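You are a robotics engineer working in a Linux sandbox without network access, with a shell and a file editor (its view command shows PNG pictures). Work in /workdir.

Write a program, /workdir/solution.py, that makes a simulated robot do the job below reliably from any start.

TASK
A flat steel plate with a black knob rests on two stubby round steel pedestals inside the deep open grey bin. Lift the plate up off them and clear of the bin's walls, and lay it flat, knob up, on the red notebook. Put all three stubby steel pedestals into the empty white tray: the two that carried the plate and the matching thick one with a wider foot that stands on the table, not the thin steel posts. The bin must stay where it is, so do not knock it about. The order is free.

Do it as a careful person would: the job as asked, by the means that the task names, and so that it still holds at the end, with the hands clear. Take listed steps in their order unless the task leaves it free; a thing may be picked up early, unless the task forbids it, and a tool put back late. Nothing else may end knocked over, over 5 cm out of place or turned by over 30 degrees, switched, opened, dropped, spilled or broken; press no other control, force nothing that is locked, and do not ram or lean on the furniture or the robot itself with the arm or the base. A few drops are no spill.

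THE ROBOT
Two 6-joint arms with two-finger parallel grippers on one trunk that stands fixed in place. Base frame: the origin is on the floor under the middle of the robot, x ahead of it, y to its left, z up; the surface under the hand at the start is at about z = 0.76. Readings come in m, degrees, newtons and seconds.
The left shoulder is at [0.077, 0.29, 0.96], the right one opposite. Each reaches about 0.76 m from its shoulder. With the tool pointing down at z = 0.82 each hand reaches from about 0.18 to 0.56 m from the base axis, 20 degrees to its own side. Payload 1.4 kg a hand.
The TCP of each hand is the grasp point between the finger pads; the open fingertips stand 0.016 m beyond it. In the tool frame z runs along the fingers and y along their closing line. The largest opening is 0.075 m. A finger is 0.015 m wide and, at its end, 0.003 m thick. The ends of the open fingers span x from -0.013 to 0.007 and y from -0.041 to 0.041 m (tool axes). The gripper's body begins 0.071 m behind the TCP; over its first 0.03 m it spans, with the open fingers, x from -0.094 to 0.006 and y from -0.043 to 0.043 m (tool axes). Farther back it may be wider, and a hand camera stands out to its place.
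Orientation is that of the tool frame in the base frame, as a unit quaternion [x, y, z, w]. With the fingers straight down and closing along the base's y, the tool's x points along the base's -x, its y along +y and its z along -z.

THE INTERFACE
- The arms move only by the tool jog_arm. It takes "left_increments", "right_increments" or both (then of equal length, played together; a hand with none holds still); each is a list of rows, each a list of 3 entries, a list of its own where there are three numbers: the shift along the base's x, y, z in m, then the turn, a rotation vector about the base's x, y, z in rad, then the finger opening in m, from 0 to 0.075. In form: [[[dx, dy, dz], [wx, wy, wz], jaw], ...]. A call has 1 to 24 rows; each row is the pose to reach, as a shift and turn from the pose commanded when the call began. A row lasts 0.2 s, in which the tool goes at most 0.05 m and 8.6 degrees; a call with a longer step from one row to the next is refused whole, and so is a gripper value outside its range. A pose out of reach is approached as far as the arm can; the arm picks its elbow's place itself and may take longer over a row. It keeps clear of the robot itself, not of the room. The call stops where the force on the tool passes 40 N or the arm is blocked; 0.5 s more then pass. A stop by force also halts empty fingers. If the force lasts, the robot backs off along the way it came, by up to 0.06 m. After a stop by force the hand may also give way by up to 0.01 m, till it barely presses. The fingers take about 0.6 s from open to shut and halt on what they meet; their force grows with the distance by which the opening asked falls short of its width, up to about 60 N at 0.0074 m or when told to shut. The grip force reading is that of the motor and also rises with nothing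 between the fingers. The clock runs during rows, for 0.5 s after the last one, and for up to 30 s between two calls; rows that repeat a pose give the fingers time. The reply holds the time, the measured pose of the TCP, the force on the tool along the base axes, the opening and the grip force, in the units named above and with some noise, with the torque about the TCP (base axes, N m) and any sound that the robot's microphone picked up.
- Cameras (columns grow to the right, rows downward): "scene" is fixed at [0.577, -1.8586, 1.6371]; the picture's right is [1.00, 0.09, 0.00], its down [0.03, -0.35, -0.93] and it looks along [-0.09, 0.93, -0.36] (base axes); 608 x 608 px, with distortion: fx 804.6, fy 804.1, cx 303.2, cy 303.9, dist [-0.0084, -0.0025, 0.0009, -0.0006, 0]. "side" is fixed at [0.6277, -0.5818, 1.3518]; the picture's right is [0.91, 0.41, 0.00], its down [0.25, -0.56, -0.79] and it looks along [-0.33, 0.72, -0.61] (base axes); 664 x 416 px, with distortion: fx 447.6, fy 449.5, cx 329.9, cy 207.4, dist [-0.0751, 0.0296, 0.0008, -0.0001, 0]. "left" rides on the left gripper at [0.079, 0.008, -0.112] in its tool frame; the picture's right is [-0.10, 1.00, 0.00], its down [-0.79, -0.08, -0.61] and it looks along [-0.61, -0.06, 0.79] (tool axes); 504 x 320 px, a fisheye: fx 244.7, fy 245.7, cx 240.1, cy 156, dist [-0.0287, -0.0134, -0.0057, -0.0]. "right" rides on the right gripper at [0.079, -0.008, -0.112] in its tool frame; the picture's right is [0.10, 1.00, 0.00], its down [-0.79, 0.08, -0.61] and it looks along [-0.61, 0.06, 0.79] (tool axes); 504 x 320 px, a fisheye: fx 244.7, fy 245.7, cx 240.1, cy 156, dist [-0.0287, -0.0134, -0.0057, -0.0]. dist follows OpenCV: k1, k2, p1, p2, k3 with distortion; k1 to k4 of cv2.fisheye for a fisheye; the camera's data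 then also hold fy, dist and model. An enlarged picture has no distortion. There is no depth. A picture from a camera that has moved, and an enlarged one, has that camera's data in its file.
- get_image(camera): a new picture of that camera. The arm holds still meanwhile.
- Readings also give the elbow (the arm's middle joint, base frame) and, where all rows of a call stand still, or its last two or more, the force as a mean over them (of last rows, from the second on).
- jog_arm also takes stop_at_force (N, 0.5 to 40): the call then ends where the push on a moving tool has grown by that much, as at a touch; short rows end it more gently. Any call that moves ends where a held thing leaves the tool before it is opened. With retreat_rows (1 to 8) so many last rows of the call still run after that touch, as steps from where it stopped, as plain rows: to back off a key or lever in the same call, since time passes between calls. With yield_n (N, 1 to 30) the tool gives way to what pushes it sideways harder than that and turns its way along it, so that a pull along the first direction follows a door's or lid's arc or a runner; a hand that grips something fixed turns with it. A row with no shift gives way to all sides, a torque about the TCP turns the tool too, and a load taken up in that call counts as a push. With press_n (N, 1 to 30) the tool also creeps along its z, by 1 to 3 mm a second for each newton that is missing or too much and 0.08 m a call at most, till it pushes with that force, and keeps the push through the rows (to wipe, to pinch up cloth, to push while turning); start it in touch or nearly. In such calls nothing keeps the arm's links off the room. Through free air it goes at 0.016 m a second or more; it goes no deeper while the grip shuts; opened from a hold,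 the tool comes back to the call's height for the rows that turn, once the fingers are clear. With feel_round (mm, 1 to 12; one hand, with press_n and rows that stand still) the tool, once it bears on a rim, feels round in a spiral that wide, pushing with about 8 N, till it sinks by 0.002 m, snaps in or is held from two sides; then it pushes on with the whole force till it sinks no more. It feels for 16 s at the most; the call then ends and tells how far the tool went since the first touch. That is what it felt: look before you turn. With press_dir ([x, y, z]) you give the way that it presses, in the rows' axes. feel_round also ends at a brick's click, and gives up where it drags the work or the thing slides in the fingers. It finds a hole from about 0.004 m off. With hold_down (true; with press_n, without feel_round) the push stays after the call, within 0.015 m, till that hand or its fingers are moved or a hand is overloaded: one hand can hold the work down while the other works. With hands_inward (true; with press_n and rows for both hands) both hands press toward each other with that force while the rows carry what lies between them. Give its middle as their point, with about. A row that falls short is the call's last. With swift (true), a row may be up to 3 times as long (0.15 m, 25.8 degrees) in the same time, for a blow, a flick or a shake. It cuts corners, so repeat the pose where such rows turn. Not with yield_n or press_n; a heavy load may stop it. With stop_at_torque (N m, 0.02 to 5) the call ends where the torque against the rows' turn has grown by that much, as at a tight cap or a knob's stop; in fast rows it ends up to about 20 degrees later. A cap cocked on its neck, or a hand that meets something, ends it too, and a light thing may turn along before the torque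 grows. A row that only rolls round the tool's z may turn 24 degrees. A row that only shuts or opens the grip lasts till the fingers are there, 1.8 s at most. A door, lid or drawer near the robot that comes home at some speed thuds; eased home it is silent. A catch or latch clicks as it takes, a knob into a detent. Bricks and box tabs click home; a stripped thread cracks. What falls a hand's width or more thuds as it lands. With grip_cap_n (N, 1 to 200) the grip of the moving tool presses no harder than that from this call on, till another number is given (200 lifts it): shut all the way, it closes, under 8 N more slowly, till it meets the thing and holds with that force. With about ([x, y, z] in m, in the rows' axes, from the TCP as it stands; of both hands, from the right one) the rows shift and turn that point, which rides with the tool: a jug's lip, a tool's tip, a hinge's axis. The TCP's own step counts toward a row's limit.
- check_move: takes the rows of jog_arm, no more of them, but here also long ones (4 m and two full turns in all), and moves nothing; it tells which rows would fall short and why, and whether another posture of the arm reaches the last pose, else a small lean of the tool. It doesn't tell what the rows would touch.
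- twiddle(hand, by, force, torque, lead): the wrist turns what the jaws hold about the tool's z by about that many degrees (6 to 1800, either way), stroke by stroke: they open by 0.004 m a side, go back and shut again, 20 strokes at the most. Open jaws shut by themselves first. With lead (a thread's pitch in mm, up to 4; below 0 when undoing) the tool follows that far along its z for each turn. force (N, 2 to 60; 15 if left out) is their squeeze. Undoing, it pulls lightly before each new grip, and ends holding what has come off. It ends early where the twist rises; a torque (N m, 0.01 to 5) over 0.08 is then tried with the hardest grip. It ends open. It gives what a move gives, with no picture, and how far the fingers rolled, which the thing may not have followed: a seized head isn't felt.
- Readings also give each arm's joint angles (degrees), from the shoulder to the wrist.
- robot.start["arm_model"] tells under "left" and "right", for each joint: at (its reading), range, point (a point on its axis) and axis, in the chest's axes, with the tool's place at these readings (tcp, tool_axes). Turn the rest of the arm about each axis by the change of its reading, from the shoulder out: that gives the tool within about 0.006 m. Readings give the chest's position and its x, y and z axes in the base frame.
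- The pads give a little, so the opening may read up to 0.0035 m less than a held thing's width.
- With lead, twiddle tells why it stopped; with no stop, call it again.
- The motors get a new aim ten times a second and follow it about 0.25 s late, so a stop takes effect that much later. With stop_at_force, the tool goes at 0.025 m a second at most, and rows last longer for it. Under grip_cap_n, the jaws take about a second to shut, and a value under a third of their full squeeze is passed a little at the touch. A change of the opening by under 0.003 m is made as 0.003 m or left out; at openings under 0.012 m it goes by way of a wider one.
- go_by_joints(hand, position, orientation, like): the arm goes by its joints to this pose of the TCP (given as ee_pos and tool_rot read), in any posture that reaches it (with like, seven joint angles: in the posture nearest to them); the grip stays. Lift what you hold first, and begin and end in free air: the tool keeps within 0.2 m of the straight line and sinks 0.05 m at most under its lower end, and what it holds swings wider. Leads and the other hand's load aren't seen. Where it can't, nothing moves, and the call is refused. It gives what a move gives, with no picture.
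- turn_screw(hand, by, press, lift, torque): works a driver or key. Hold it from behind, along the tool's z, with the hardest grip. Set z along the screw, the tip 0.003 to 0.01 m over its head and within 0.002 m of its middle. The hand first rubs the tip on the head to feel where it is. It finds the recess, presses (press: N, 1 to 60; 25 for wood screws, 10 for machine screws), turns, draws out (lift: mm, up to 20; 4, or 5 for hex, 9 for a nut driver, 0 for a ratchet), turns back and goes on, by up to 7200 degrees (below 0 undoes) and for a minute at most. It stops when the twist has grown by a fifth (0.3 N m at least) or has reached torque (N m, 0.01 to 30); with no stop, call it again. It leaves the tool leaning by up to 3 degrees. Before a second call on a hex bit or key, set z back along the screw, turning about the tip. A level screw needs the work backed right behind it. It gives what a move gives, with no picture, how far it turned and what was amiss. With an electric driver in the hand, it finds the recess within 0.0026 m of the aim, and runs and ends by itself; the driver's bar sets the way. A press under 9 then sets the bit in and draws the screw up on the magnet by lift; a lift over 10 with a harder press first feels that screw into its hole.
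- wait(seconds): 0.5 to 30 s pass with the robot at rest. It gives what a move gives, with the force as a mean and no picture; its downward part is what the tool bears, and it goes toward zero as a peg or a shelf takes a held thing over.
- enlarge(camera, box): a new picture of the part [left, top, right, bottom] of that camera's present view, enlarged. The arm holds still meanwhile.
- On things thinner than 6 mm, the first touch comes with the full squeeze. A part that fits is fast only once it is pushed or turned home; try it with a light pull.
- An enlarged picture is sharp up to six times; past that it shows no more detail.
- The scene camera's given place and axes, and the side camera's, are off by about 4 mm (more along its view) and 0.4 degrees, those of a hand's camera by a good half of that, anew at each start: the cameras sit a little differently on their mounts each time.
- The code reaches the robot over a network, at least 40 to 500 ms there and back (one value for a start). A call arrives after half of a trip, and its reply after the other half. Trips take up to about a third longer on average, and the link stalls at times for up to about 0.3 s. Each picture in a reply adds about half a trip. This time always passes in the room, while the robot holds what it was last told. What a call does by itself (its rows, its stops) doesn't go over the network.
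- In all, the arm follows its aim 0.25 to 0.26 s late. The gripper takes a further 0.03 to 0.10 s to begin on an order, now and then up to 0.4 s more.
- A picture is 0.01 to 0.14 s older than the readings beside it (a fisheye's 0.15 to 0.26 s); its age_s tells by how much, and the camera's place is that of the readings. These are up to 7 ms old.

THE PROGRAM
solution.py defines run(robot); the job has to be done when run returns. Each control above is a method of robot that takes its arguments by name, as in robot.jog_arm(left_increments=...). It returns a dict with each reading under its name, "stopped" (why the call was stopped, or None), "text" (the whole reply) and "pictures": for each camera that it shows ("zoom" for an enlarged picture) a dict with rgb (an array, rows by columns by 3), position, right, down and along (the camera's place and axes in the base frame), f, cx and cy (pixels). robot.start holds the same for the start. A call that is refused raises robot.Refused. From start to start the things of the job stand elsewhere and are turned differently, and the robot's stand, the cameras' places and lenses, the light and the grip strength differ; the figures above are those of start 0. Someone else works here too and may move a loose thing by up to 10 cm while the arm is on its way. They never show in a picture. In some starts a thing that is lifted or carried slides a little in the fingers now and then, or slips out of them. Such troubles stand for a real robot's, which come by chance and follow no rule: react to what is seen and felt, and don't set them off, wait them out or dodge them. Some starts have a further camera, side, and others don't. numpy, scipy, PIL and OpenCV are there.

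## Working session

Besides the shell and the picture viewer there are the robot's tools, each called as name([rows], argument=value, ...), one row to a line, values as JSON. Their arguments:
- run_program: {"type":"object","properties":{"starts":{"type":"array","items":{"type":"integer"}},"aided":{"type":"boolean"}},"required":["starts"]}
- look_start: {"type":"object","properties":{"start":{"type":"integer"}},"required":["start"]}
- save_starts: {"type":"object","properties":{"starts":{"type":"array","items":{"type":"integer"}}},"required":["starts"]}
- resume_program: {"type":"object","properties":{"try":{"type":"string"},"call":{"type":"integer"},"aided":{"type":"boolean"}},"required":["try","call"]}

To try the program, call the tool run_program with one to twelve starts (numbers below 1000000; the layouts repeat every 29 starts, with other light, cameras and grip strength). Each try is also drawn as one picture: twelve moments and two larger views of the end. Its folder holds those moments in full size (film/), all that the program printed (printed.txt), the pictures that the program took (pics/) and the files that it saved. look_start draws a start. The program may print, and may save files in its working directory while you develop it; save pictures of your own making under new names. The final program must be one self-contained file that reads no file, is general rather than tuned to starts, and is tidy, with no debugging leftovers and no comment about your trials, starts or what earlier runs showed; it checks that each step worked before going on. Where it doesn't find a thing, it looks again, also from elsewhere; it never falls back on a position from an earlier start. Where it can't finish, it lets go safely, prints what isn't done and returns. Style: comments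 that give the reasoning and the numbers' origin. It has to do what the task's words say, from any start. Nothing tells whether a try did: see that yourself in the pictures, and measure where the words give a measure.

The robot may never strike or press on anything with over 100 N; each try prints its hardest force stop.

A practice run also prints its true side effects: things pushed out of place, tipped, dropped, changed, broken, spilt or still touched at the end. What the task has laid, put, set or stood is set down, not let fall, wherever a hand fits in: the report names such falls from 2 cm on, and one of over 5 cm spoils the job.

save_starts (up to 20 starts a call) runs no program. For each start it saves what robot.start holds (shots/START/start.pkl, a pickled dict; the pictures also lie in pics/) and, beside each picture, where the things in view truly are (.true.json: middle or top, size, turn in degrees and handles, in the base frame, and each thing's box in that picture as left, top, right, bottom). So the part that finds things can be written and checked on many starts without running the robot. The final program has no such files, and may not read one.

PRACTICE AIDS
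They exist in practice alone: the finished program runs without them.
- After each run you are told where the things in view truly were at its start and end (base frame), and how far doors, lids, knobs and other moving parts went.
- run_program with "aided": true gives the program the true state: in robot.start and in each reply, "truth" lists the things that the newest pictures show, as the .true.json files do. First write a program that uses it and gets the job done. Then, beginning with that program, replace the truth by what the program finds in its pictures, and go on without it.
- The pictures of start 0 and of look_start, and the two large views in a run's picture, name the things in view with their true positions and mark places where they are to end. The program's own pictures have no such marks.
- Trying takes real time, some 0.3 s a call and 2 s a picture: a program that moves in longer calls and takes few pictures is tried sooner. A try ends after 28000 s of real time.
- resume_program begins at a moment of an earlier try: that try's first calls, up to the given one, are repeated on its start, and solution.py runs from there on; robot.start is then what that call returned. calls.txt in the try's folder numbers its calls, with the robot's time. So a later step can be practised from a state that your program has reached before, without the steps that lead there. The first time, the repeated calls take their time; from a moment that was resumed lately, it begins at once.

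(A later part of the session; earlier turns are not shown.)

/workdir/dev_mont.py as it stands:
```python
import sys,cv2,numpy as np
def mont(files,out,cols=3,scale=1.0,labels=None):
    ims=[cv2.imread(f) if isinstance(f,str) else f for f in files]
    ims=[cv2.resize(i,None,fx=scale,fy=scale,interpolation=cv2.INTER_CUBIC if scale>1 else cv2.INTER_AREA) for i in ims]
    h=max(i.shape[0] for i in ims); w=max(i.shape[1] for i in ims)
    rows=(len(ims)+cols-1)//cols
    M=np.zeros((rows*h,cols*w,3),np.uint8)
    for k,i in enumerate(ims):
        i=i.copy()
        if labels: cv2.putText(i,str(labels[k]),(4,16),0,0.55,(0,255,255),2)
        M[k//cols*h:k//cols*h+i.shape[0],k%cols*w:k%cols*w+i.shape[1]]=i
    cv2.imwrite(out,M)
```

View /workdir/v/side.png

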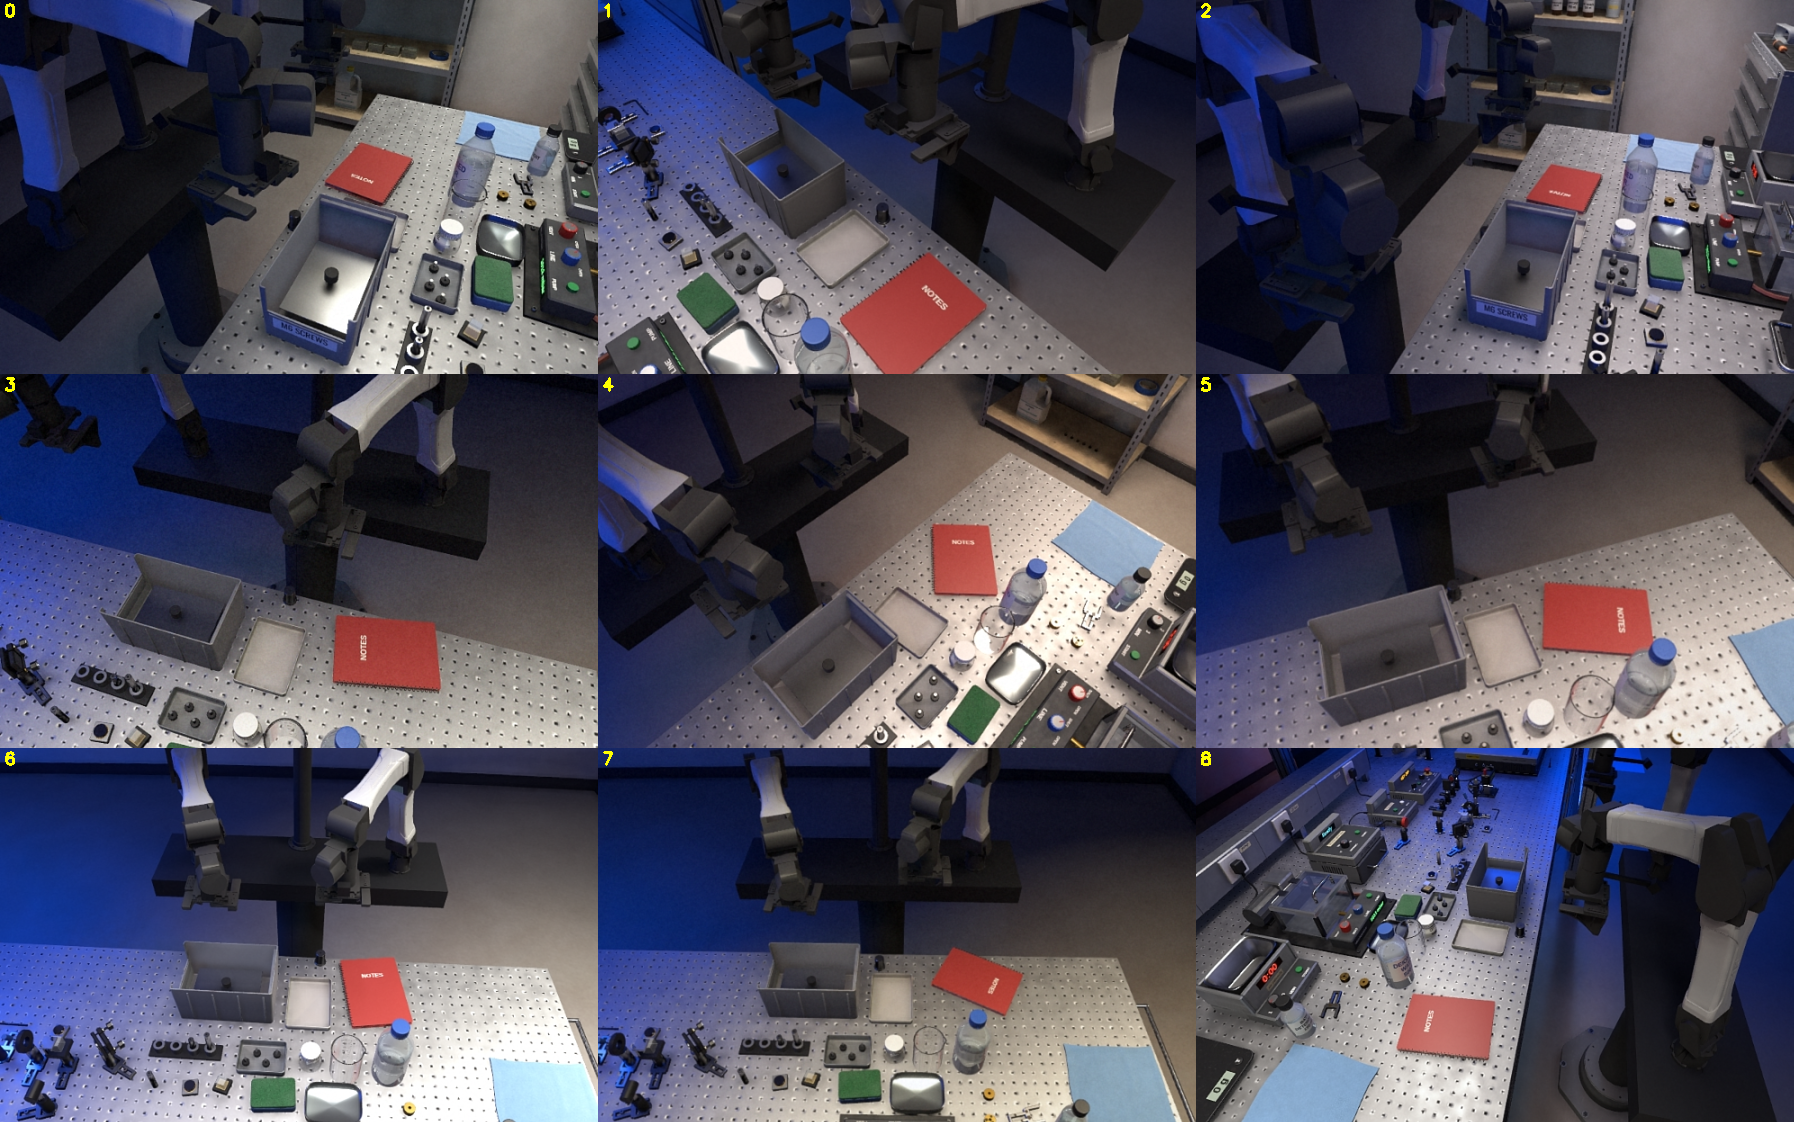

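View /workdir/v/scene.png

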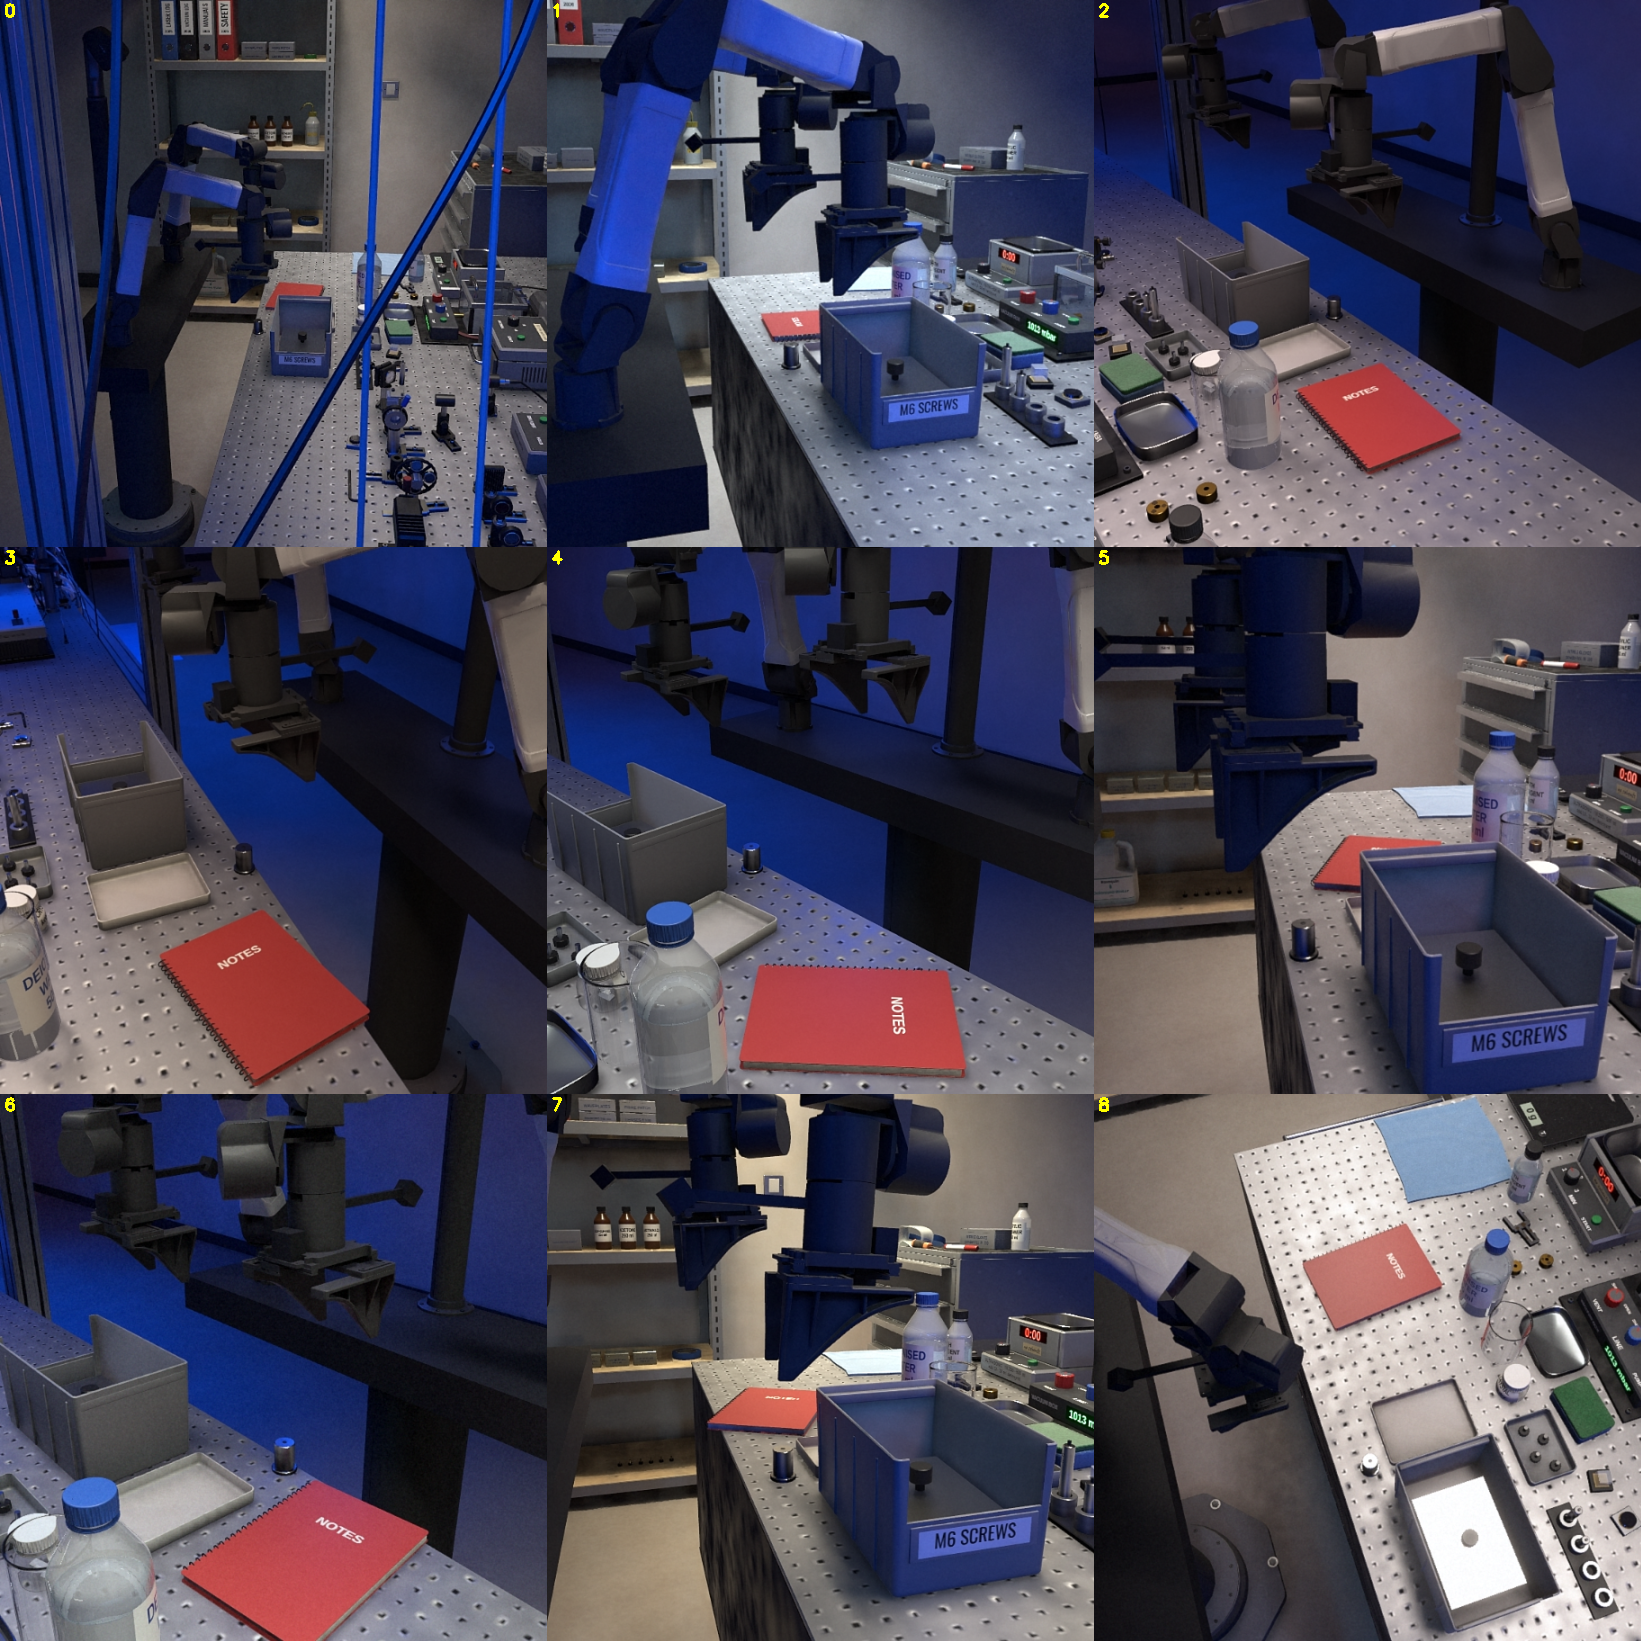

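View /workdir/v/left.png

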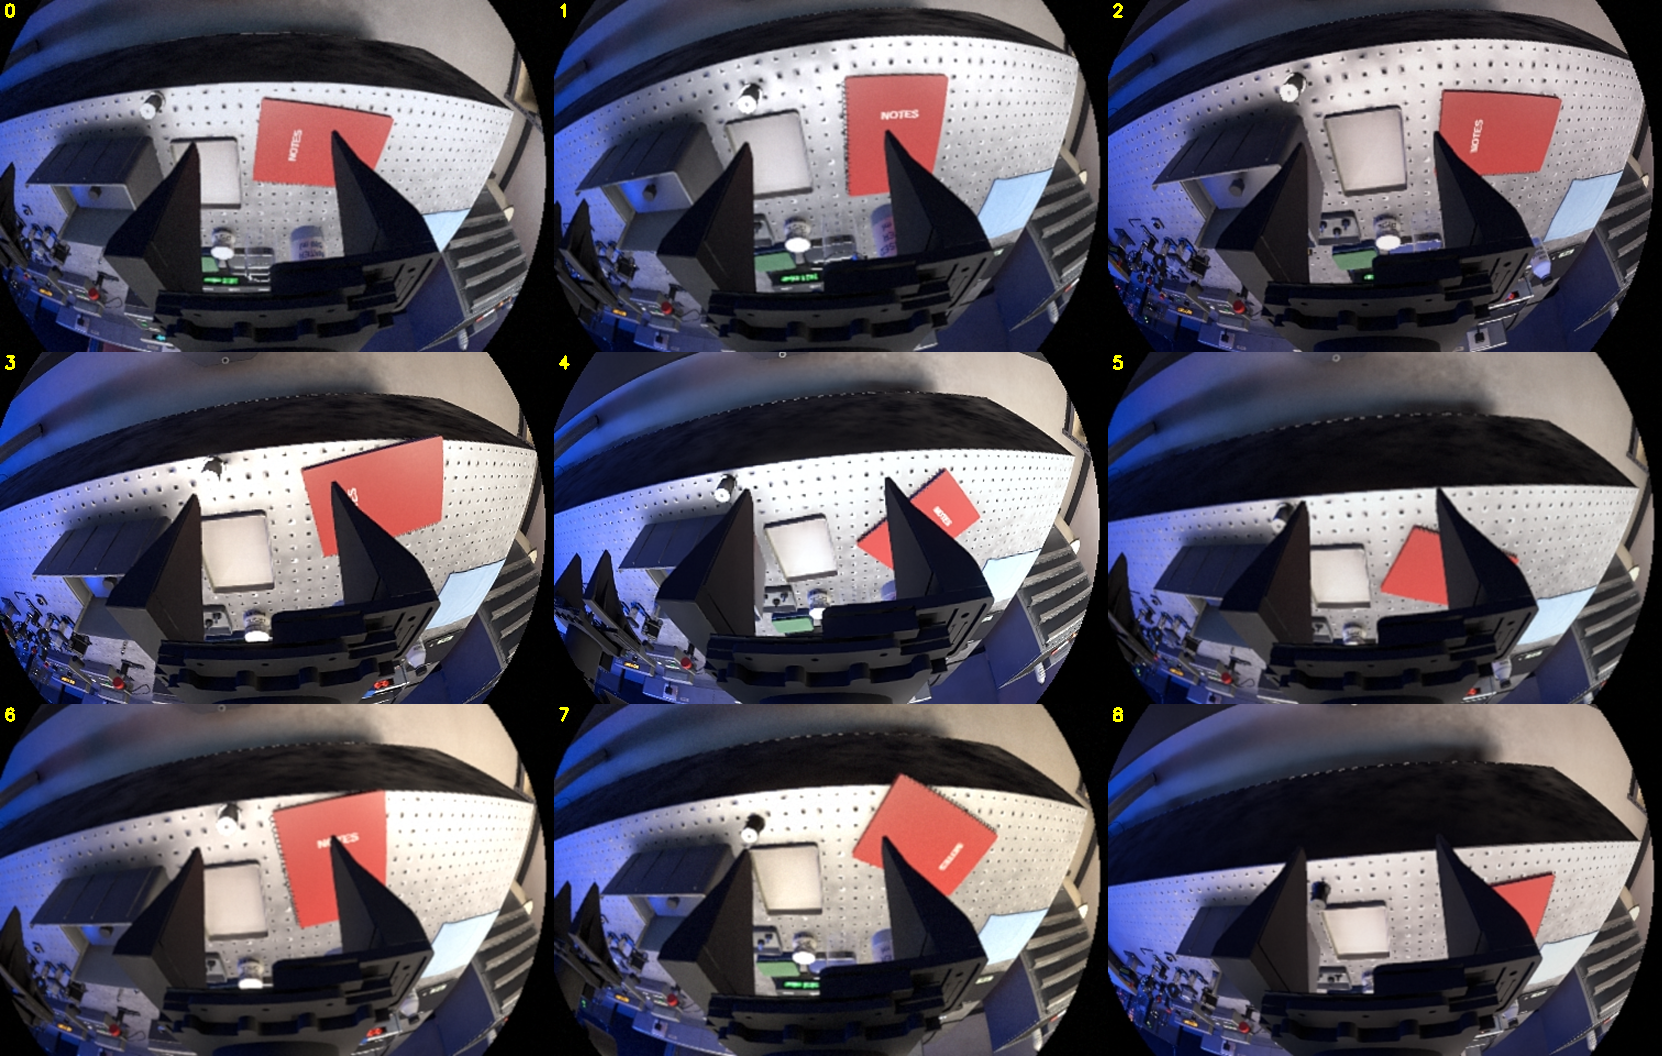

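```bash
cd /workdir && cat > dev_kin.py <<'EOF'
import numpy as np, pickle
from scipy.spatial.transform import Rotation as Rot
class Kin:
    def __init__(s,start,side):
        m=start['arm_model'][side]
        s.idx=[i for i,a in enumerate(m['axis']) if np.linalg.norm(a)>0.5]
        s.at=np.radians(np.array(m['at'])[s.idx]); s.rng=np.radians(np.array(m['range'])[s.idx])
        C=np.array(start['chest axes']).T; c=np.array(start['chest position'])
        s.pt=np.array(m['point'])[s.idx]@C.T+c; s.ax=np.array(m['axis'])[s.idx]@C.T
        s.ax/=np.linalg.norm(s.ax,axis=1)[:,None]
        s.p0=C@np.array(m['tcp'])+c; s.R0=Rot.from_matrix(C@np.array(m['tool_axes']).T).as_matrix()
    def fk(s,q,full=False):
        R=np.eye(3);t=np.zeros(3);P=[];A=[]
        for i in range(6):
            P.append(R@s.pt[i]+t);A.append(R@s.ax[i])
            Ri=Rot.from_rotvec(s.ax[i]*(q[i]-s.at[i])).as_matrix()
            t=R@(s.pt[i]-Ri@s.pt[i])+t; R=R@Ri
        p=R@s.p0+t
        return (p,R@s.R0,np.array(P),np.array(A)) if full else (p,R@s.R0)
    def ik(s,p,R,q0=None):
        q=(s.at if q0 is None else q0).copy()
        for it in range(100):
            pp,RR,P,A=s.fk(q,True)
            e=np.r_[p-pp,0.3*Rot.from_matrix(R@RR.T).as_rotvec()]
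            if np.linalg.norm(e)<1e-4: break
            J=np.r_[np.cross(A,pp-P).T,0.3*A.T]
            dq=J.T@np.linalg.solve(J@J.T+1e-4*np.eye(6),e)
            dq*=min(1,0.3/np.abs(dq).max())
            q=np.clip(q+dq,s.rng[:,0],s.rng[:,1])
        return q,np.linalg.norm(e)
DOWN=np.diag([-1.,1,-1])
def tool(yaw,tilt,roll=0):
    # yaw: heading of -tool x (deg); tilt>0: fingers point along heading
    return Rot.from_euler('z',yaw,degrees=True).as_matrix()@Rot.from_euler('y',-tilt,degrees=True).as_matrix()@Rot.from_euler('x',roll,degrees=True).as_matrix()@DOWN
if __name__=='__main__':
    st=pickle.load(open('shots/0/start.pkl','rb'))
    K=Kin(st,'right')
    np.set_printoptions(precision=3,suppress=True)
    print(np.linalg.norm(np.diff(K.pt,axis=0),axis=1))
    for tilt in (0,10,20,30,40,50):
        for z in (0.785,0.85,0.93):
            out=[]
            for r in np.arange(0.4,0.76,0.005):
                q,e=K.ik(np.array([0.06+r,-0.3,z]),tool(0,tilt))
                if e<1e-3: out.append((r,np.degrees(q)))
            print(tilt,z,out[-1][0].round(3),out[-1][1], 'elbow<150:',max(r for r,q in out if q[2]<150).round(3))
    for P in [(0.55,-0.06,0.79),(0.55,-0.15,0.79),(0.55,-0.105,0.82),(0.55,-0.06,0.93),(0.55,-0.105,0.93),(0.45,-0.25,0.79),(0.45,-0.06,0.79)]:
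        for yaw in (-90,90):
            for tilt in (-20,-10,0,10,20):
                q,e=K.ik(np.array(P),tool(yaw,tilt))
                print(P,yaw,tilt,np.degrees(q),round(e,4))
EOF
python3 dev_kin.py
```

```text
[0.046 0.264 0.252 0.084 0.053]
0 0.785 0.485 [ 0.027 76.619 26.206 77.166 90.003  0.01 ] elbow<150: 0.485
0 0.85 0.47 [ 0.027 67.177 30.255 82.56  90.003  0.01 ] elbow<150: 0.47
0 0.93 0.43 [ 0.028 51.266 42.211 86.523 90.003  0.011] elbow<150: 0.43
10 0.785 0.53 [ 0.026 82.285 13.786 73.913 90.005  0.009] elbow<150: 0.53
10 0.85 0.515 [ 0.027 70.311 23.114 76.573 90.005  0.01 ] elbow<150: 0.515
10 0.93 0.485 [ 0.027 59.602 25.518 84.878 90.006  0.01 ] elbow<150: 0.485
20 0.785 0.57 [ 0.026 76.872 25.568 57.558 90.007  0.009] elbow<150: 0.57
20 0.85 0.56 [ 0.026 73.789 16.899 69.303 90.007  0.009] elbow<150: 0.56
20 0.93 0.53 [ 0.027 61.057 23.493 75.443 90.008  0.009] elbow<150: 0.53
30 0.785 0.615 [ 0.026 81.934 17.743 50.313 90.009  0.007] elbow<150: 0.615
30 0.85 0.605 [ 0.026 76.573 13.786 59.549 90.009  0.008] elbow<150: 0.605
30 0.93 0.575 [ 0.027 61.417 25.353 63.228 90.01   0.008] elbow<150: 0.575
40 0.785 0.655 [ 0.025 83.165 19.268 37.56  90.011  0.006] elbow<150: 0.655
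40 0.85 0.645 [ 0.026 74.067 22.908 43.021 90.011  0.006] elbow<150: 0.645
40 0.93 0.62 [ 0.026 62.756 26.909 50.334 90.011  0.007] elbow<150: 0.62
50 0.785 0.69 [ 0.025 83.875 23.316 22.805 90.012  0.004] elbow<150: 0.69
50 0.85 0.685 [ 0.025 77.766 20.962 31.267 90.012  0.004] elbow<150: 0.685
50 0.93 0.665 [ 0.026 67.065 24.058 38.871 90.012  0.005] elbow<150: 0.665
(0.55, -0.06, 0.79) -90 -20 [ 16.156  65.067  53.991  55.167  70.825 107.117] 0.0
(0.55, -0.06, 0.79) -90 -10 [ 18.921  67.879  44.892  63.956  80.549 109.177] 0.0001
(0.55, -0.06, 0.79) -90 0 [ 21.819  75.487  27.354  77.158  90.004 111.803] 0.0
(0.55, -0.06, 0.79) -90 10 [ 24.722  79.054  19.189  83.209  99.07  115.042] 0.0371
(0.55, -0.06, 0.79) -90 20 [ 27.506  83.385  10.966  88.    107.683 118.   ] 0.0316
(0.55, -0.06, 0.79) 90 -20 [ 34.676  77.626  29.116  79.006 106.633 -55.836] 0.0609
(0.55, -0.06, 0.79) 90 -10 [ 32.564  75.605  29.941  75.394  98.56  -58.415] 0.0442
(0.55, -0.06, 0.79) 90 0 [ 30.142  88.287   2.     88.     90.031 -60.122] 0.0302
(0.55, -0.06, 0.79) 90 10 [ 27.484  83.429  10.499  80.776  81.151 -62.175] 0.0157
(0.55, -0.06, 0.79) 90 20 [ 24.642  75.807  25.75   69.816  71.889 -63.997] 0.0
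(0.55, -0.15, 0.79) -90 -20 [ 6.052 61.227 61.504 55.079 70.119 96.419] 0.0
(0.55, -0.15, 0.79) -90 -10 [ 9.041 61.087 58.224 59.103 80.129 99.162] 0.0
(0.55, -0.15, 0.79) -90 0 [ 12.226  62.61   52.87   64.522  90.005 102.209] 0.0
(0.55, -0.15, 0.79) -90 10 [ 15.481  66.201  44.685  71.802  99.639 105.692] 0.0001
(0.55, -0.15, 0.79) -90 20 [ 18.684  73.854  29.603  83.188 108.911 109.775] 0.0
(0.55, -0.15, 0.79) 90 -20 [ 26.896  86.673  10.671  88.    107.832 -62.246] 0.0246
(0.55, -0.15, 0.79) 90 -10 [ 24.426  87.319   5.793  88.     99.115 -65.4  ] 0.0098
(0.55, -0.15, 0.79) 90 0 [ 21.631  74.901  28.532  76.566  90.002 -68.387] 0.0
(0.55, -0.15, 0.79) 90 10 [ 18.585  66.602  43.901  66.281  80.528 -71.165] 0.0
(0.55, -0.15, 0.79) 90 20 [ 15.378  62.18   52.618  59.692  70.746 -73.702] 0.0001
(0.55, -0.105, 0.82) -90 -20 [ 11.191  59.992  56.847  59.125  70.397 101.873] 0.0
(0.55, -0.105, 0.82) -90 -10 [ 14.087  61.633  50.208  65.706  80.308 104.279] 0.0
(0.55, -0.105, 0.82) -90 0 [ 17.146  65.747  39.883  74.372  90.005 107.129] 0.0
(0.55, -0.105, 0.82) -90 10 [ 20.241  77.617  15.018  88.     99.378 110.511] 0.0184
(0.55, -0.105, 0.82) -90 20 [ 23.241  74.95   20.312  85.512 108.322 114.423] 0.0798
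(0.55, -0.105, 0.82) 90 -20 [ 30.944  75.091  27.953  80.179 107.258 -58.835] 0.0481
(0.55, -0.105, 0.82) 90 -10 [ 28.652  73.523  27.742  79.789  98.856 -61.622] 0.0293
(0.55, -0.105, 0.82) 90 0 [ 26.041  83.457   4.833  88.     90.023 -64.099] 0.016
(0.55, -0.105, 0.82) 90 10 [ 23.18   78.268  13.786  83.75   80.821 -66.519] 0.0019
(0.55, -0.105, 0.82) 90 20 [ 20.147  65.625  39.106  68.122  71.272 -68.689] 0.0001
(0.55, -0.06, 0.93) -90 -20 [ 16.158  68.035  15.801  88.     70.82  107.156] 0.015
(0.55, -0.06, 0.93) -90 -10 [ 18.926  70.886   7.272  88.     80.509 109.392] 0.0299
(0.55, -0.06, 0.93) -90 0 [ 21.805  69.532   8.343  88.     89.938 112.007] 0.0578
(0.55, -0.06, 0.93) -90 10 [ 24.68   68.574   9.778  88.     99.024 114.996] 0.0796
(0.55, -0.06, 0.93) -90 20 [ 27.431  67.772  12.035  88.    107.745 118.   ] 0.0923
(0.55, -0.06, 0.93) 90 -20 [ 34.716  65.719  24.535  80.653 106.78  -55.448] 0.1181
(0.55, -0.06, 0.93) 90 -10 [ 32.591  64.12   24.535  80.572  98.663 -58.073] 0.0946
(0.55, -0.06, 0.93) 90 0 [ 30.176  62.857  24.535  80.498  90.123 -60.284] 0.073
(0.55, -0.06, 0.93) 90 10 [ 27.54   60.224  28.107  80.139  81.222 -62.137] 0.0462
(0.55, -0.06, 0.93) 90 20 [ 24.692  72.483   2.026  88.     71.92  -63.68 ] 0.0359
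(0.55, -0.105, 0.93) -90 -20 [ 11.191  59.308  32.979  83.667  70.396 101.879] 0.0001
(0.55, -0.105, 0.93) -90 -10 [ 14.088  69.159  10.115  88.     80.284 104.374] 0.0239
(0.55, -0.105, 0.93) -90 0 [ 17.135  68.281  10.022  88.     89.959 107.255] 0.0416
(0.55, -0.105, 0.93) -90 10 [ 20.197  67.144  11.721  88.     99.331 110.466] 0.0574
(0.55, -0.105, 0.93) -90 20 [ 23.195  69.658   5.852  88.    108.348 114.142] 0.1141
(0.55, -0.105, 0.93) 90 -20 [ 30.979  65.082  24.535  81.158 107.414 -58.922] 0.1136
(0.55, -0.105, 0.93) 90 -10 [ 28.679  63.404  24.535  81.174  98.961 -61.788] 0.0933
(0.55, -0.105, 0.93) 90 0 [ 26.078  61.062  26.765  81.134  90.114 -64.333] 0.0687
(0.55, -0.105, 0.93) 90 10 [ 23.216  72.092   2.     88.     80.86  -66.488] 0.0558
(0.55, -0.105, 0.93) 90 20 [ 20.178  68.033  10.11   88.     71.289 -68.503] 0.0232
(0.45, -0.25, 0.79) -90 -20 [-7.027 41.593 99.33  41.634 70.158 82.51 ] 0.0
(0.45, -0.25, 0.79) -90 -10 [ -3.239  38.805 100.234  41.536  80.014  86.693] 0.0
(0.45, -0.25, 0.79) -90 0 [  0.904  37.319 100.082  42.601  90.005  90.887] 0.0
(0.45, -0.25, 0.79) -90 10 [ 5.23  37.216 98.879 44.825 99.963 95.293] 0.0
(0.45, -0.25, 0.79) -90 20 [  9.56   38.556  96.58   48.318 109.717 100.144] 0.0
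(0.45, -0.25, 0.79) 90 -20 [ 20.847  47.193  88.894  51.293 108.65  -67.956] 0.0
(0.45, -0.25, 0.79) 90 -10 [ 17.436  42.7    93.173  47.152  99.539 -72.328] 0.0
(0.45, -0.25, 0.79) 90 0 [ 13.59   39.369  96.449  44.186  90.002 -76.426] 0.0
(0.45, -0.25, 0.79) 90 10 [  9.425  37.291  98.75   42.31   80.138 -80.45 ] 0.0
(0.45, -0.25, 0.79) 90 20 [  5.092  36.556 100.055  41.545  70.084 -84.602] 0.0
(0.45, -0.06, 0.79) -90 -20 [ 19.997  43.34   96.192  33.381  71.255 111.152] 0.0
(0.45, -0.06, 0.79) -90 -10 [ 23.298  43.983  90.827  41.205  80.826 113.601] 0.0
(0.45, -0.06, 0.79) -90 0 [ 26.701  46.239  83.98   49.783  90.004 116.684] 0.0
(0.45, -0.06, 0.79) -90 10 [ 30.053  50.23   75.367  59.45   98.649 118.   ] 0.0128
(0.45, -0.06, 0.79) -90 20 [ 33.214  56.143  64.475  70.655 106.632 118.   ] 0.0362
(0.45, -0.06, 0.79) 90 -20 [ 40.959  81.73   20.805  88.    104.976 -47.297] 0.0188
(0.45, -0.06, 0.79) 90 -10 [ 38.705  65.6    49.47   71.217  97.794 -50.885] 0.0001
(0.45, -0.06, 0.79) 90 0 [ 36.091  56.95   63.816  59.229  90.003 -53.924] 0.0001
(0.45, -0.06, 0.79) 90 10 [ 33.152  50.613  74.666  49.218  81.642 -56.462] 0.0
(0.45, -0.06, 0.79) 90 20 [ 29.954  45.924  83.583  40.199  72.762 -58.498] 0.0
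```

```bash
cd /workdir && cat > solution.py <<'EOF'
import numpy as np, pickle
from scipy.spatial.transform import Rotation as Rot
DOWN=np.diag([-1.,1,-1])
def tool(yaw,tilt,roll=0):
    return Rot.from_euler('z',yaw,degrees=True).as_matrix()@Rot.from_euler('y',-tilt,degrees=True).as_matrix()@Rot.from_euler('x',roll,degrees=True).as_matrix()@DOWN
LOG=[]
class Arm:
    def __init__(s,robot,side):
        s.r=robot;s.side=side
        s.p=np.array(robot.start[side+'_ee_pos']);s.R=Rot.from_quat(robot.start[side+'_tool_rot']).as_matrix();s.jaw=0.075
    def go(s,p,R,jaw=None,**kw):
        if jaw is not None:s.jaw=jaw
        d=np.array(p)-s.p;w=Rot.from_matrix(R@s.R.T).as_rotvec()
        n=int(max(np.ceil(np.linalg.norm(d)/0.03),np.ceil(np.linalg.norm(w)/0.12),3))
        rows=[[(d*k/n).tolist(),(w*k/n).tolist(),s.jaw] for k in range(1,n+1)]
        rows+= [rows[-1]]*2
        o=s.r.jog_arm(**{s.side+'_increments':rows},**kw)
        s.p=np.array(p,float);s.R=R
        m=np.array(o[s.side+'_ee_pos']);MR=Rot.from_quat(o[s.side+'_tool_rot']).as_matrix()
        print(s.side,'cmd',s.p,'err',(m-s.p).round(4),np.degrees(Rot.from_matrix(MR@R.T).as_rotvec()).round(2),o['stopped'],list(o.get('pictures',{})),o['time_s'],o[s.side+'_ft_force'])
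        LOG.append(o)
        return o
def run(robot):
    R=Arm(robot,'right');L=Arm(robot,'left')
    def pic(c):
        o=robot.get_image(camera=c);LOG.append(o);return o
    o=R.go([0.40,-0.2,0.97],tool(0,0));print(o['text'])
    o=pic('right');print(o['text'])
    o=robot.enlarge(camera='right',box=[140,60,340,260]);LOG.append(o);print(o['text']);print({k:v for k,v in o['pictures']['zoom'].items() if k!='rgb'},o['pictures']['zoom']['rgb'].shape)
    R.go([0.45,-0.2,0.96],tool(-45,0))
    pic('right')
    R.go([0.45,-0.155,0.95],tool(-90,0))
    pic('right')
    LOG.append(robot.enlarge(camera='right',box=[140,60,340,260]))
    pic('scene');pic('side')
    LOG.append(robot.enlarge(camera='scene',box=[200,100,500,400]))
    R.go([0.45,-0.155,0.90],tool(-90,0))
    pic('right')
    R.go([0.45,-0.155,0.90],tool(-90,0),jaw=0.04)
    pic('right')
    R.go([0.45,-0.155,0.90],tool(-90,0),jaw=0.0)
    pic('right')
    LOG.append(robot.enlarge(camera='scene',box=[200,100,500,400]))
    R.go([0.45,-0.155,0.95],tool(-90,0),jaw=0.075)
    L.go([0.42,0.2,0.93],tool(0,0));pic('left')
    L.go([0.42,0.1,0.93],tool(-30,15));pic('left')
    L.go([0.38,0.08,0.87],tool(-30,15));pic('left')
    LOG.append(robot.enlarge(camera='left',box=[140,60,340,260]))
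    print(robot.check_move(left_increments=[[[0.3,0,0],[0,0,0],0.075]])['text'])
    pickle.dump(LOG,open('log.pkl','wb'))
EOF
```

```text
(no output)
```

run_program(starts=[1], aided=true)

```text
start 1: the program ran to its end; ended at 20 s after 27 calls; force stops 0; side effects: none; picture: runs/003_start1/film.png
truly, at the start (base frame, m): bath lid middle [0.45, -0.155, 0.816], turned -90.0 degrees; notebook middle [0.458, 0.238, 0.766], turned 87.0 degrees; drying tray top [0.46, 0.05, 0.761], turned 0.0 degrees; tall pedestal middle [0.353, 0.046, 0.779], turned 174.0 degrees; parts bin middle [0.45, -0.15, 0.822], turned 0.0 degrees; drying tray middle [0.46, 0.05, 0.769], turned 0.0 degrees; long optical post middle [0.61, -0.17, 0.803], turned -90.0 degrees; short optical post middle [0.61, -0.21, 0.791], turned -90.0 degrees; post rack middle [0.61, -0.23, 0.773], turned -90.0 degrees; thumbscrew middle [0.608, -0.063, 0.775], turned -90.0 degrees; lid middle [0.635, 0.235, 0.943], turned -90.0 degrees; upper mirror knob middle [0.617, -0.382, 0.862], turned to 0.0 degrees (shut 0.0, open 120.0); thumbscrew middle [0.632, -0.086, 0.775], turned -90.0 degrees; screw tray middle [0.62, -0.05, 0.771], turned -90.0 degrees; thumbscrew middle [0.608, -0.017, 0.775], turned -90.0 degrees; lid middle [0.62, 0.06, 0.81], turned -90.0 degrees
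truly, at the end (base frame, m): bath lid middle [0.45, -0.155, 0.816], turned -90.0 degrees; notebook middle [0.458, 0.238, 0.766], turned 87.0 degrees; drying tray top [0.46, 0.05, 0.761], turned 0.0 degrees; tall pedestal middle [0.353, 0.046, 0.779], turned 174.0 degrees; drying tray middle [0.46, 0.05, 0.769], turned 0.0 degrees; parts bin middle [0.45, -0.15, 0.822], turned 0.0 degrees; long optical post middle [0.61, -0.17, 0.803], turned -90.0 degrees; short optical post middle [0.61, -0.21, 0.791], turned -90.0 degrees; post rack middle [0.61, -0.23, 0.773], turned -90.0 degrees; lid middle [0.62, 0.06, 0.81], turned -90.0 degrees; thumbscrew middle [0.608, -0.063, 0.775], turned -90.0 degrees; crystal jar middle [0.62, 0.06, 0.786], turned -90.0 degrees; thumbscrew middle [0.632, -0.086, 0.775], turned -90.0 degrees; thumbscrew middle [0.608, -0.017, 0.775], turned -90.0 degrees; screw tray middle [0.62, -0.05, 0.771], turned -90.0 degrees; lab beaker middle [0.635, 0.14, 0.807], turned -90.0 degrees
truly, parts that move: upper mirror knob turns from 0 (shut) to 120 (open) degrees: 0 at the start, 0 to 0 on the way, 0 at the end; lower mirror knob turns from 0 (shut) to 120 (open) degrees: 0 at the start, 0 to 0 on the way, 0 at the end
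right cmd [ 0.4  -0.2   0.97] err [-0.0013  0.0015  0.0009] [ 0.34 -0.23  0.  ] None [] 1.6 [-6.3, -0.8, -1.9]
time_s: 1.6
left_ee_pos: [0.309, 0.1291, 0.9914]
left_tool_rot: [0.001, 1.0, 0.002, 0.003]
left_ft_force: [-0.8, -0.1, 0.3]
left_mean force: [-0.27, 0.31, -0.33]
left_torque: [0.03, 0.01, 0.0]
left_gripper_width: 0.0749
left_grasp_force: 0.0
left_joint angles: [30.4, 14.6, 0.0, 85.4, 79.7, 90.4, 30.4]
left_elbow: [0.135, 0.256, 1.2149]
right_ee_pos: [0.3987, -0.1985, 0.9709]
right_tool_rot: [0.0, 1.0, 0.003, 0.002]
right_ft_force: [-6.3, -0.8, -1.9]
right_mean force: [-7.27, -1.32, -2.88]
right_torque: [0.04, -0.01, -0.05]
right_gripper_width: 0.0749
right_grasp_force: 0.1
right_joint angles: [14.8, 27.8, 0.0, 71.9, 80.0, 89.8, 14.8]
right_elbow: [0.198, -0.263, 1.1939]
right joints allow a turn about the tool's z of: [100.0, -140.0]
chest position: [0.0001, -0.0, 0.9599]
chest axes: [[1.0, 0.0, 0.0], [0.0, 1.0, 0.0], [0.0, 0.0, 1.0]]
taken
2.19 times; it has an f, cx and cy of its own
{'position': array([ 0.3189, -0.2058,  1.0823]), 'right': array([-0.0969,  0.9953,  0.0049]), 'down': array([0.7847, 0.0734, 0.6156]), 'along': array([ 0.6123,  0.0635, -0.7881]), 'f': 535.6, 'cx': 252.2, 'cy': 240.2, 'age_s': 0.233} (504, 504, 3)
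right cmd [ 0.45 -0.2   0.96] err [-0.0022  0.      0.0022] [ 0.06 -0.15  0.44] None [] 4.1 [-5.5, -0.9, -0.7]
right cmd [ 0.45  -0.155  0.95 ] err [ 0.0001 -0.0021 -0.0047] [-0.16  0.81  0.32] None [] 6.5 [5.5, 0.6, 1.1]
right cmd [ 0.45  -0.155  0.9  ] err [ 0.0018 -0.0008  0.0043] [ 0.24 -0.41  0.32] None [] 8.4 [1.8, -0.9, 1.9]
right cmd [ 0.45  -0.155  0.9  ] err [ 0.0013 -0.0006  0.0044] [ 0.08 -0.41  0.32] None [] 10.2 [-1.9, -0.3, 0.2]
right cmd [ 0.45  -0.155  0.9  ] err [ 0.001  -0.0008  0.0026] [ 0.16 -0.32 -0.  ] None [] 12.1 [1.6, 0.3, 0.7]
right cmd [ 0.45  -0.155  0.95 ] err [-0.0008 -0.0013 -0.0083] [-0.08  0.89 -0.  ] None [] 13.8 [-0.3, -0.2, -2.0]
left cmd [0.42 0.2  0.93] err [-0.0024  0.0006  0.0018] [ 0.23 -0.11  0.11] None [] 15.7 [-5.5, 1.8, -1.9]
left cmd [0.42 0.1  0.93] err [ 0.0004  0.0003 -0.004 ] [0.36 0.77 0.46] None [] 17.8 [4.7, -2.0, 1.2]
left cmd [0.38 0.08 0.87] err [ 0.0001 -0.0003 -0.0032] [ 0.15  0.56 -0.17] None [] 19.4 [3.3, -2.2, -0.4]
left hand would fall short: row 1 (row 1: the arm can't take that pose from this posture; short by 0.135 m and 0.0 degrees; no clear posture reaches the last pose from here)
```

```bash
cd /workdir && ls runs/003_start1 runs/003_start1/pics | head -80; cat runs/003_start1/calls.txt | cut -c1-150 | head -40; ls
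```

```text
runs/003_start1:
calls.txt
film
film.png
log.pkl
pics
printed.txt
solution.py

runs/003_start1/pics:
000_left.json
000_left.png
000_right.json
000_right.png
000_scene.json
000_scene.png
000_side.json
000_side.png
002_right.json
002_right.png
003_zoom.json
003_zoom.png
005_right.json
005_right.png
008_right.json
008_right.png
009_zoom.json
009_zoom.png
010_scene.json
010_scene.png
011_side.json
011_side.png
012_zoom.json
012_zoom.png
014_right.json
014_right.png
016_right.json
016_right.png
019_right.json
019_right.png
020_zoom.json
020_zoom.png
023_left.json
023_left.png
026_left.json
026_left.png
028_left.json
028_left.png
029_zoom.json
029_zoom.png
1 1.6 s jog_arm
2 1.6 s get_image
3 1.7 s enlarge
4 4.1 s jog_arm
5 4.1 s get_image
6 6.5 s jog_arm
7 6.5 s get_image
8 6.6 s enlarge
9 6.7 s get_image
10 6.8 s get_image
11 6.8 s enlarge
12 8.4 s jog_arm
13 8.5 s get_image
14 10.2 s jog_arm
15 10.3 s get_image
16 12.1 s jog_arm
17 12.1 s get_image
18 12.2 s enlarge
19 13.8 s jog_arm
20 15.7 s jog_arm
21 15.8 s get_image
22 17.8 s jog_arm
23 17.8 s get_image
24 19.4 s jog_arm
25 19.4 s get_image
26 19.5 s enlarge
27 19.6 s check_move
dev_kin.py
dev_mont.py
dev_truth.py
pics
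runs
shots
solution.py
start0
v
```

```bash
cd /workdir && python3 -c "
from dev_mont import mont
P='runs/003_start1/pics/'
F=['002_right','005_right','008_right','014_right','016_right','019_right','023_left','026_left','028_left']
mont([P+f+'.png' for f in F],'v/a.png',3,1.2,F)
F=['003_zoom','009_zoom','029_zoom','012_zoom','020_zoom','011_side']
mont([P+f+'.png' for f in F],'v/b.png',3,1.0,F)
"
```

```text
(no output)
```

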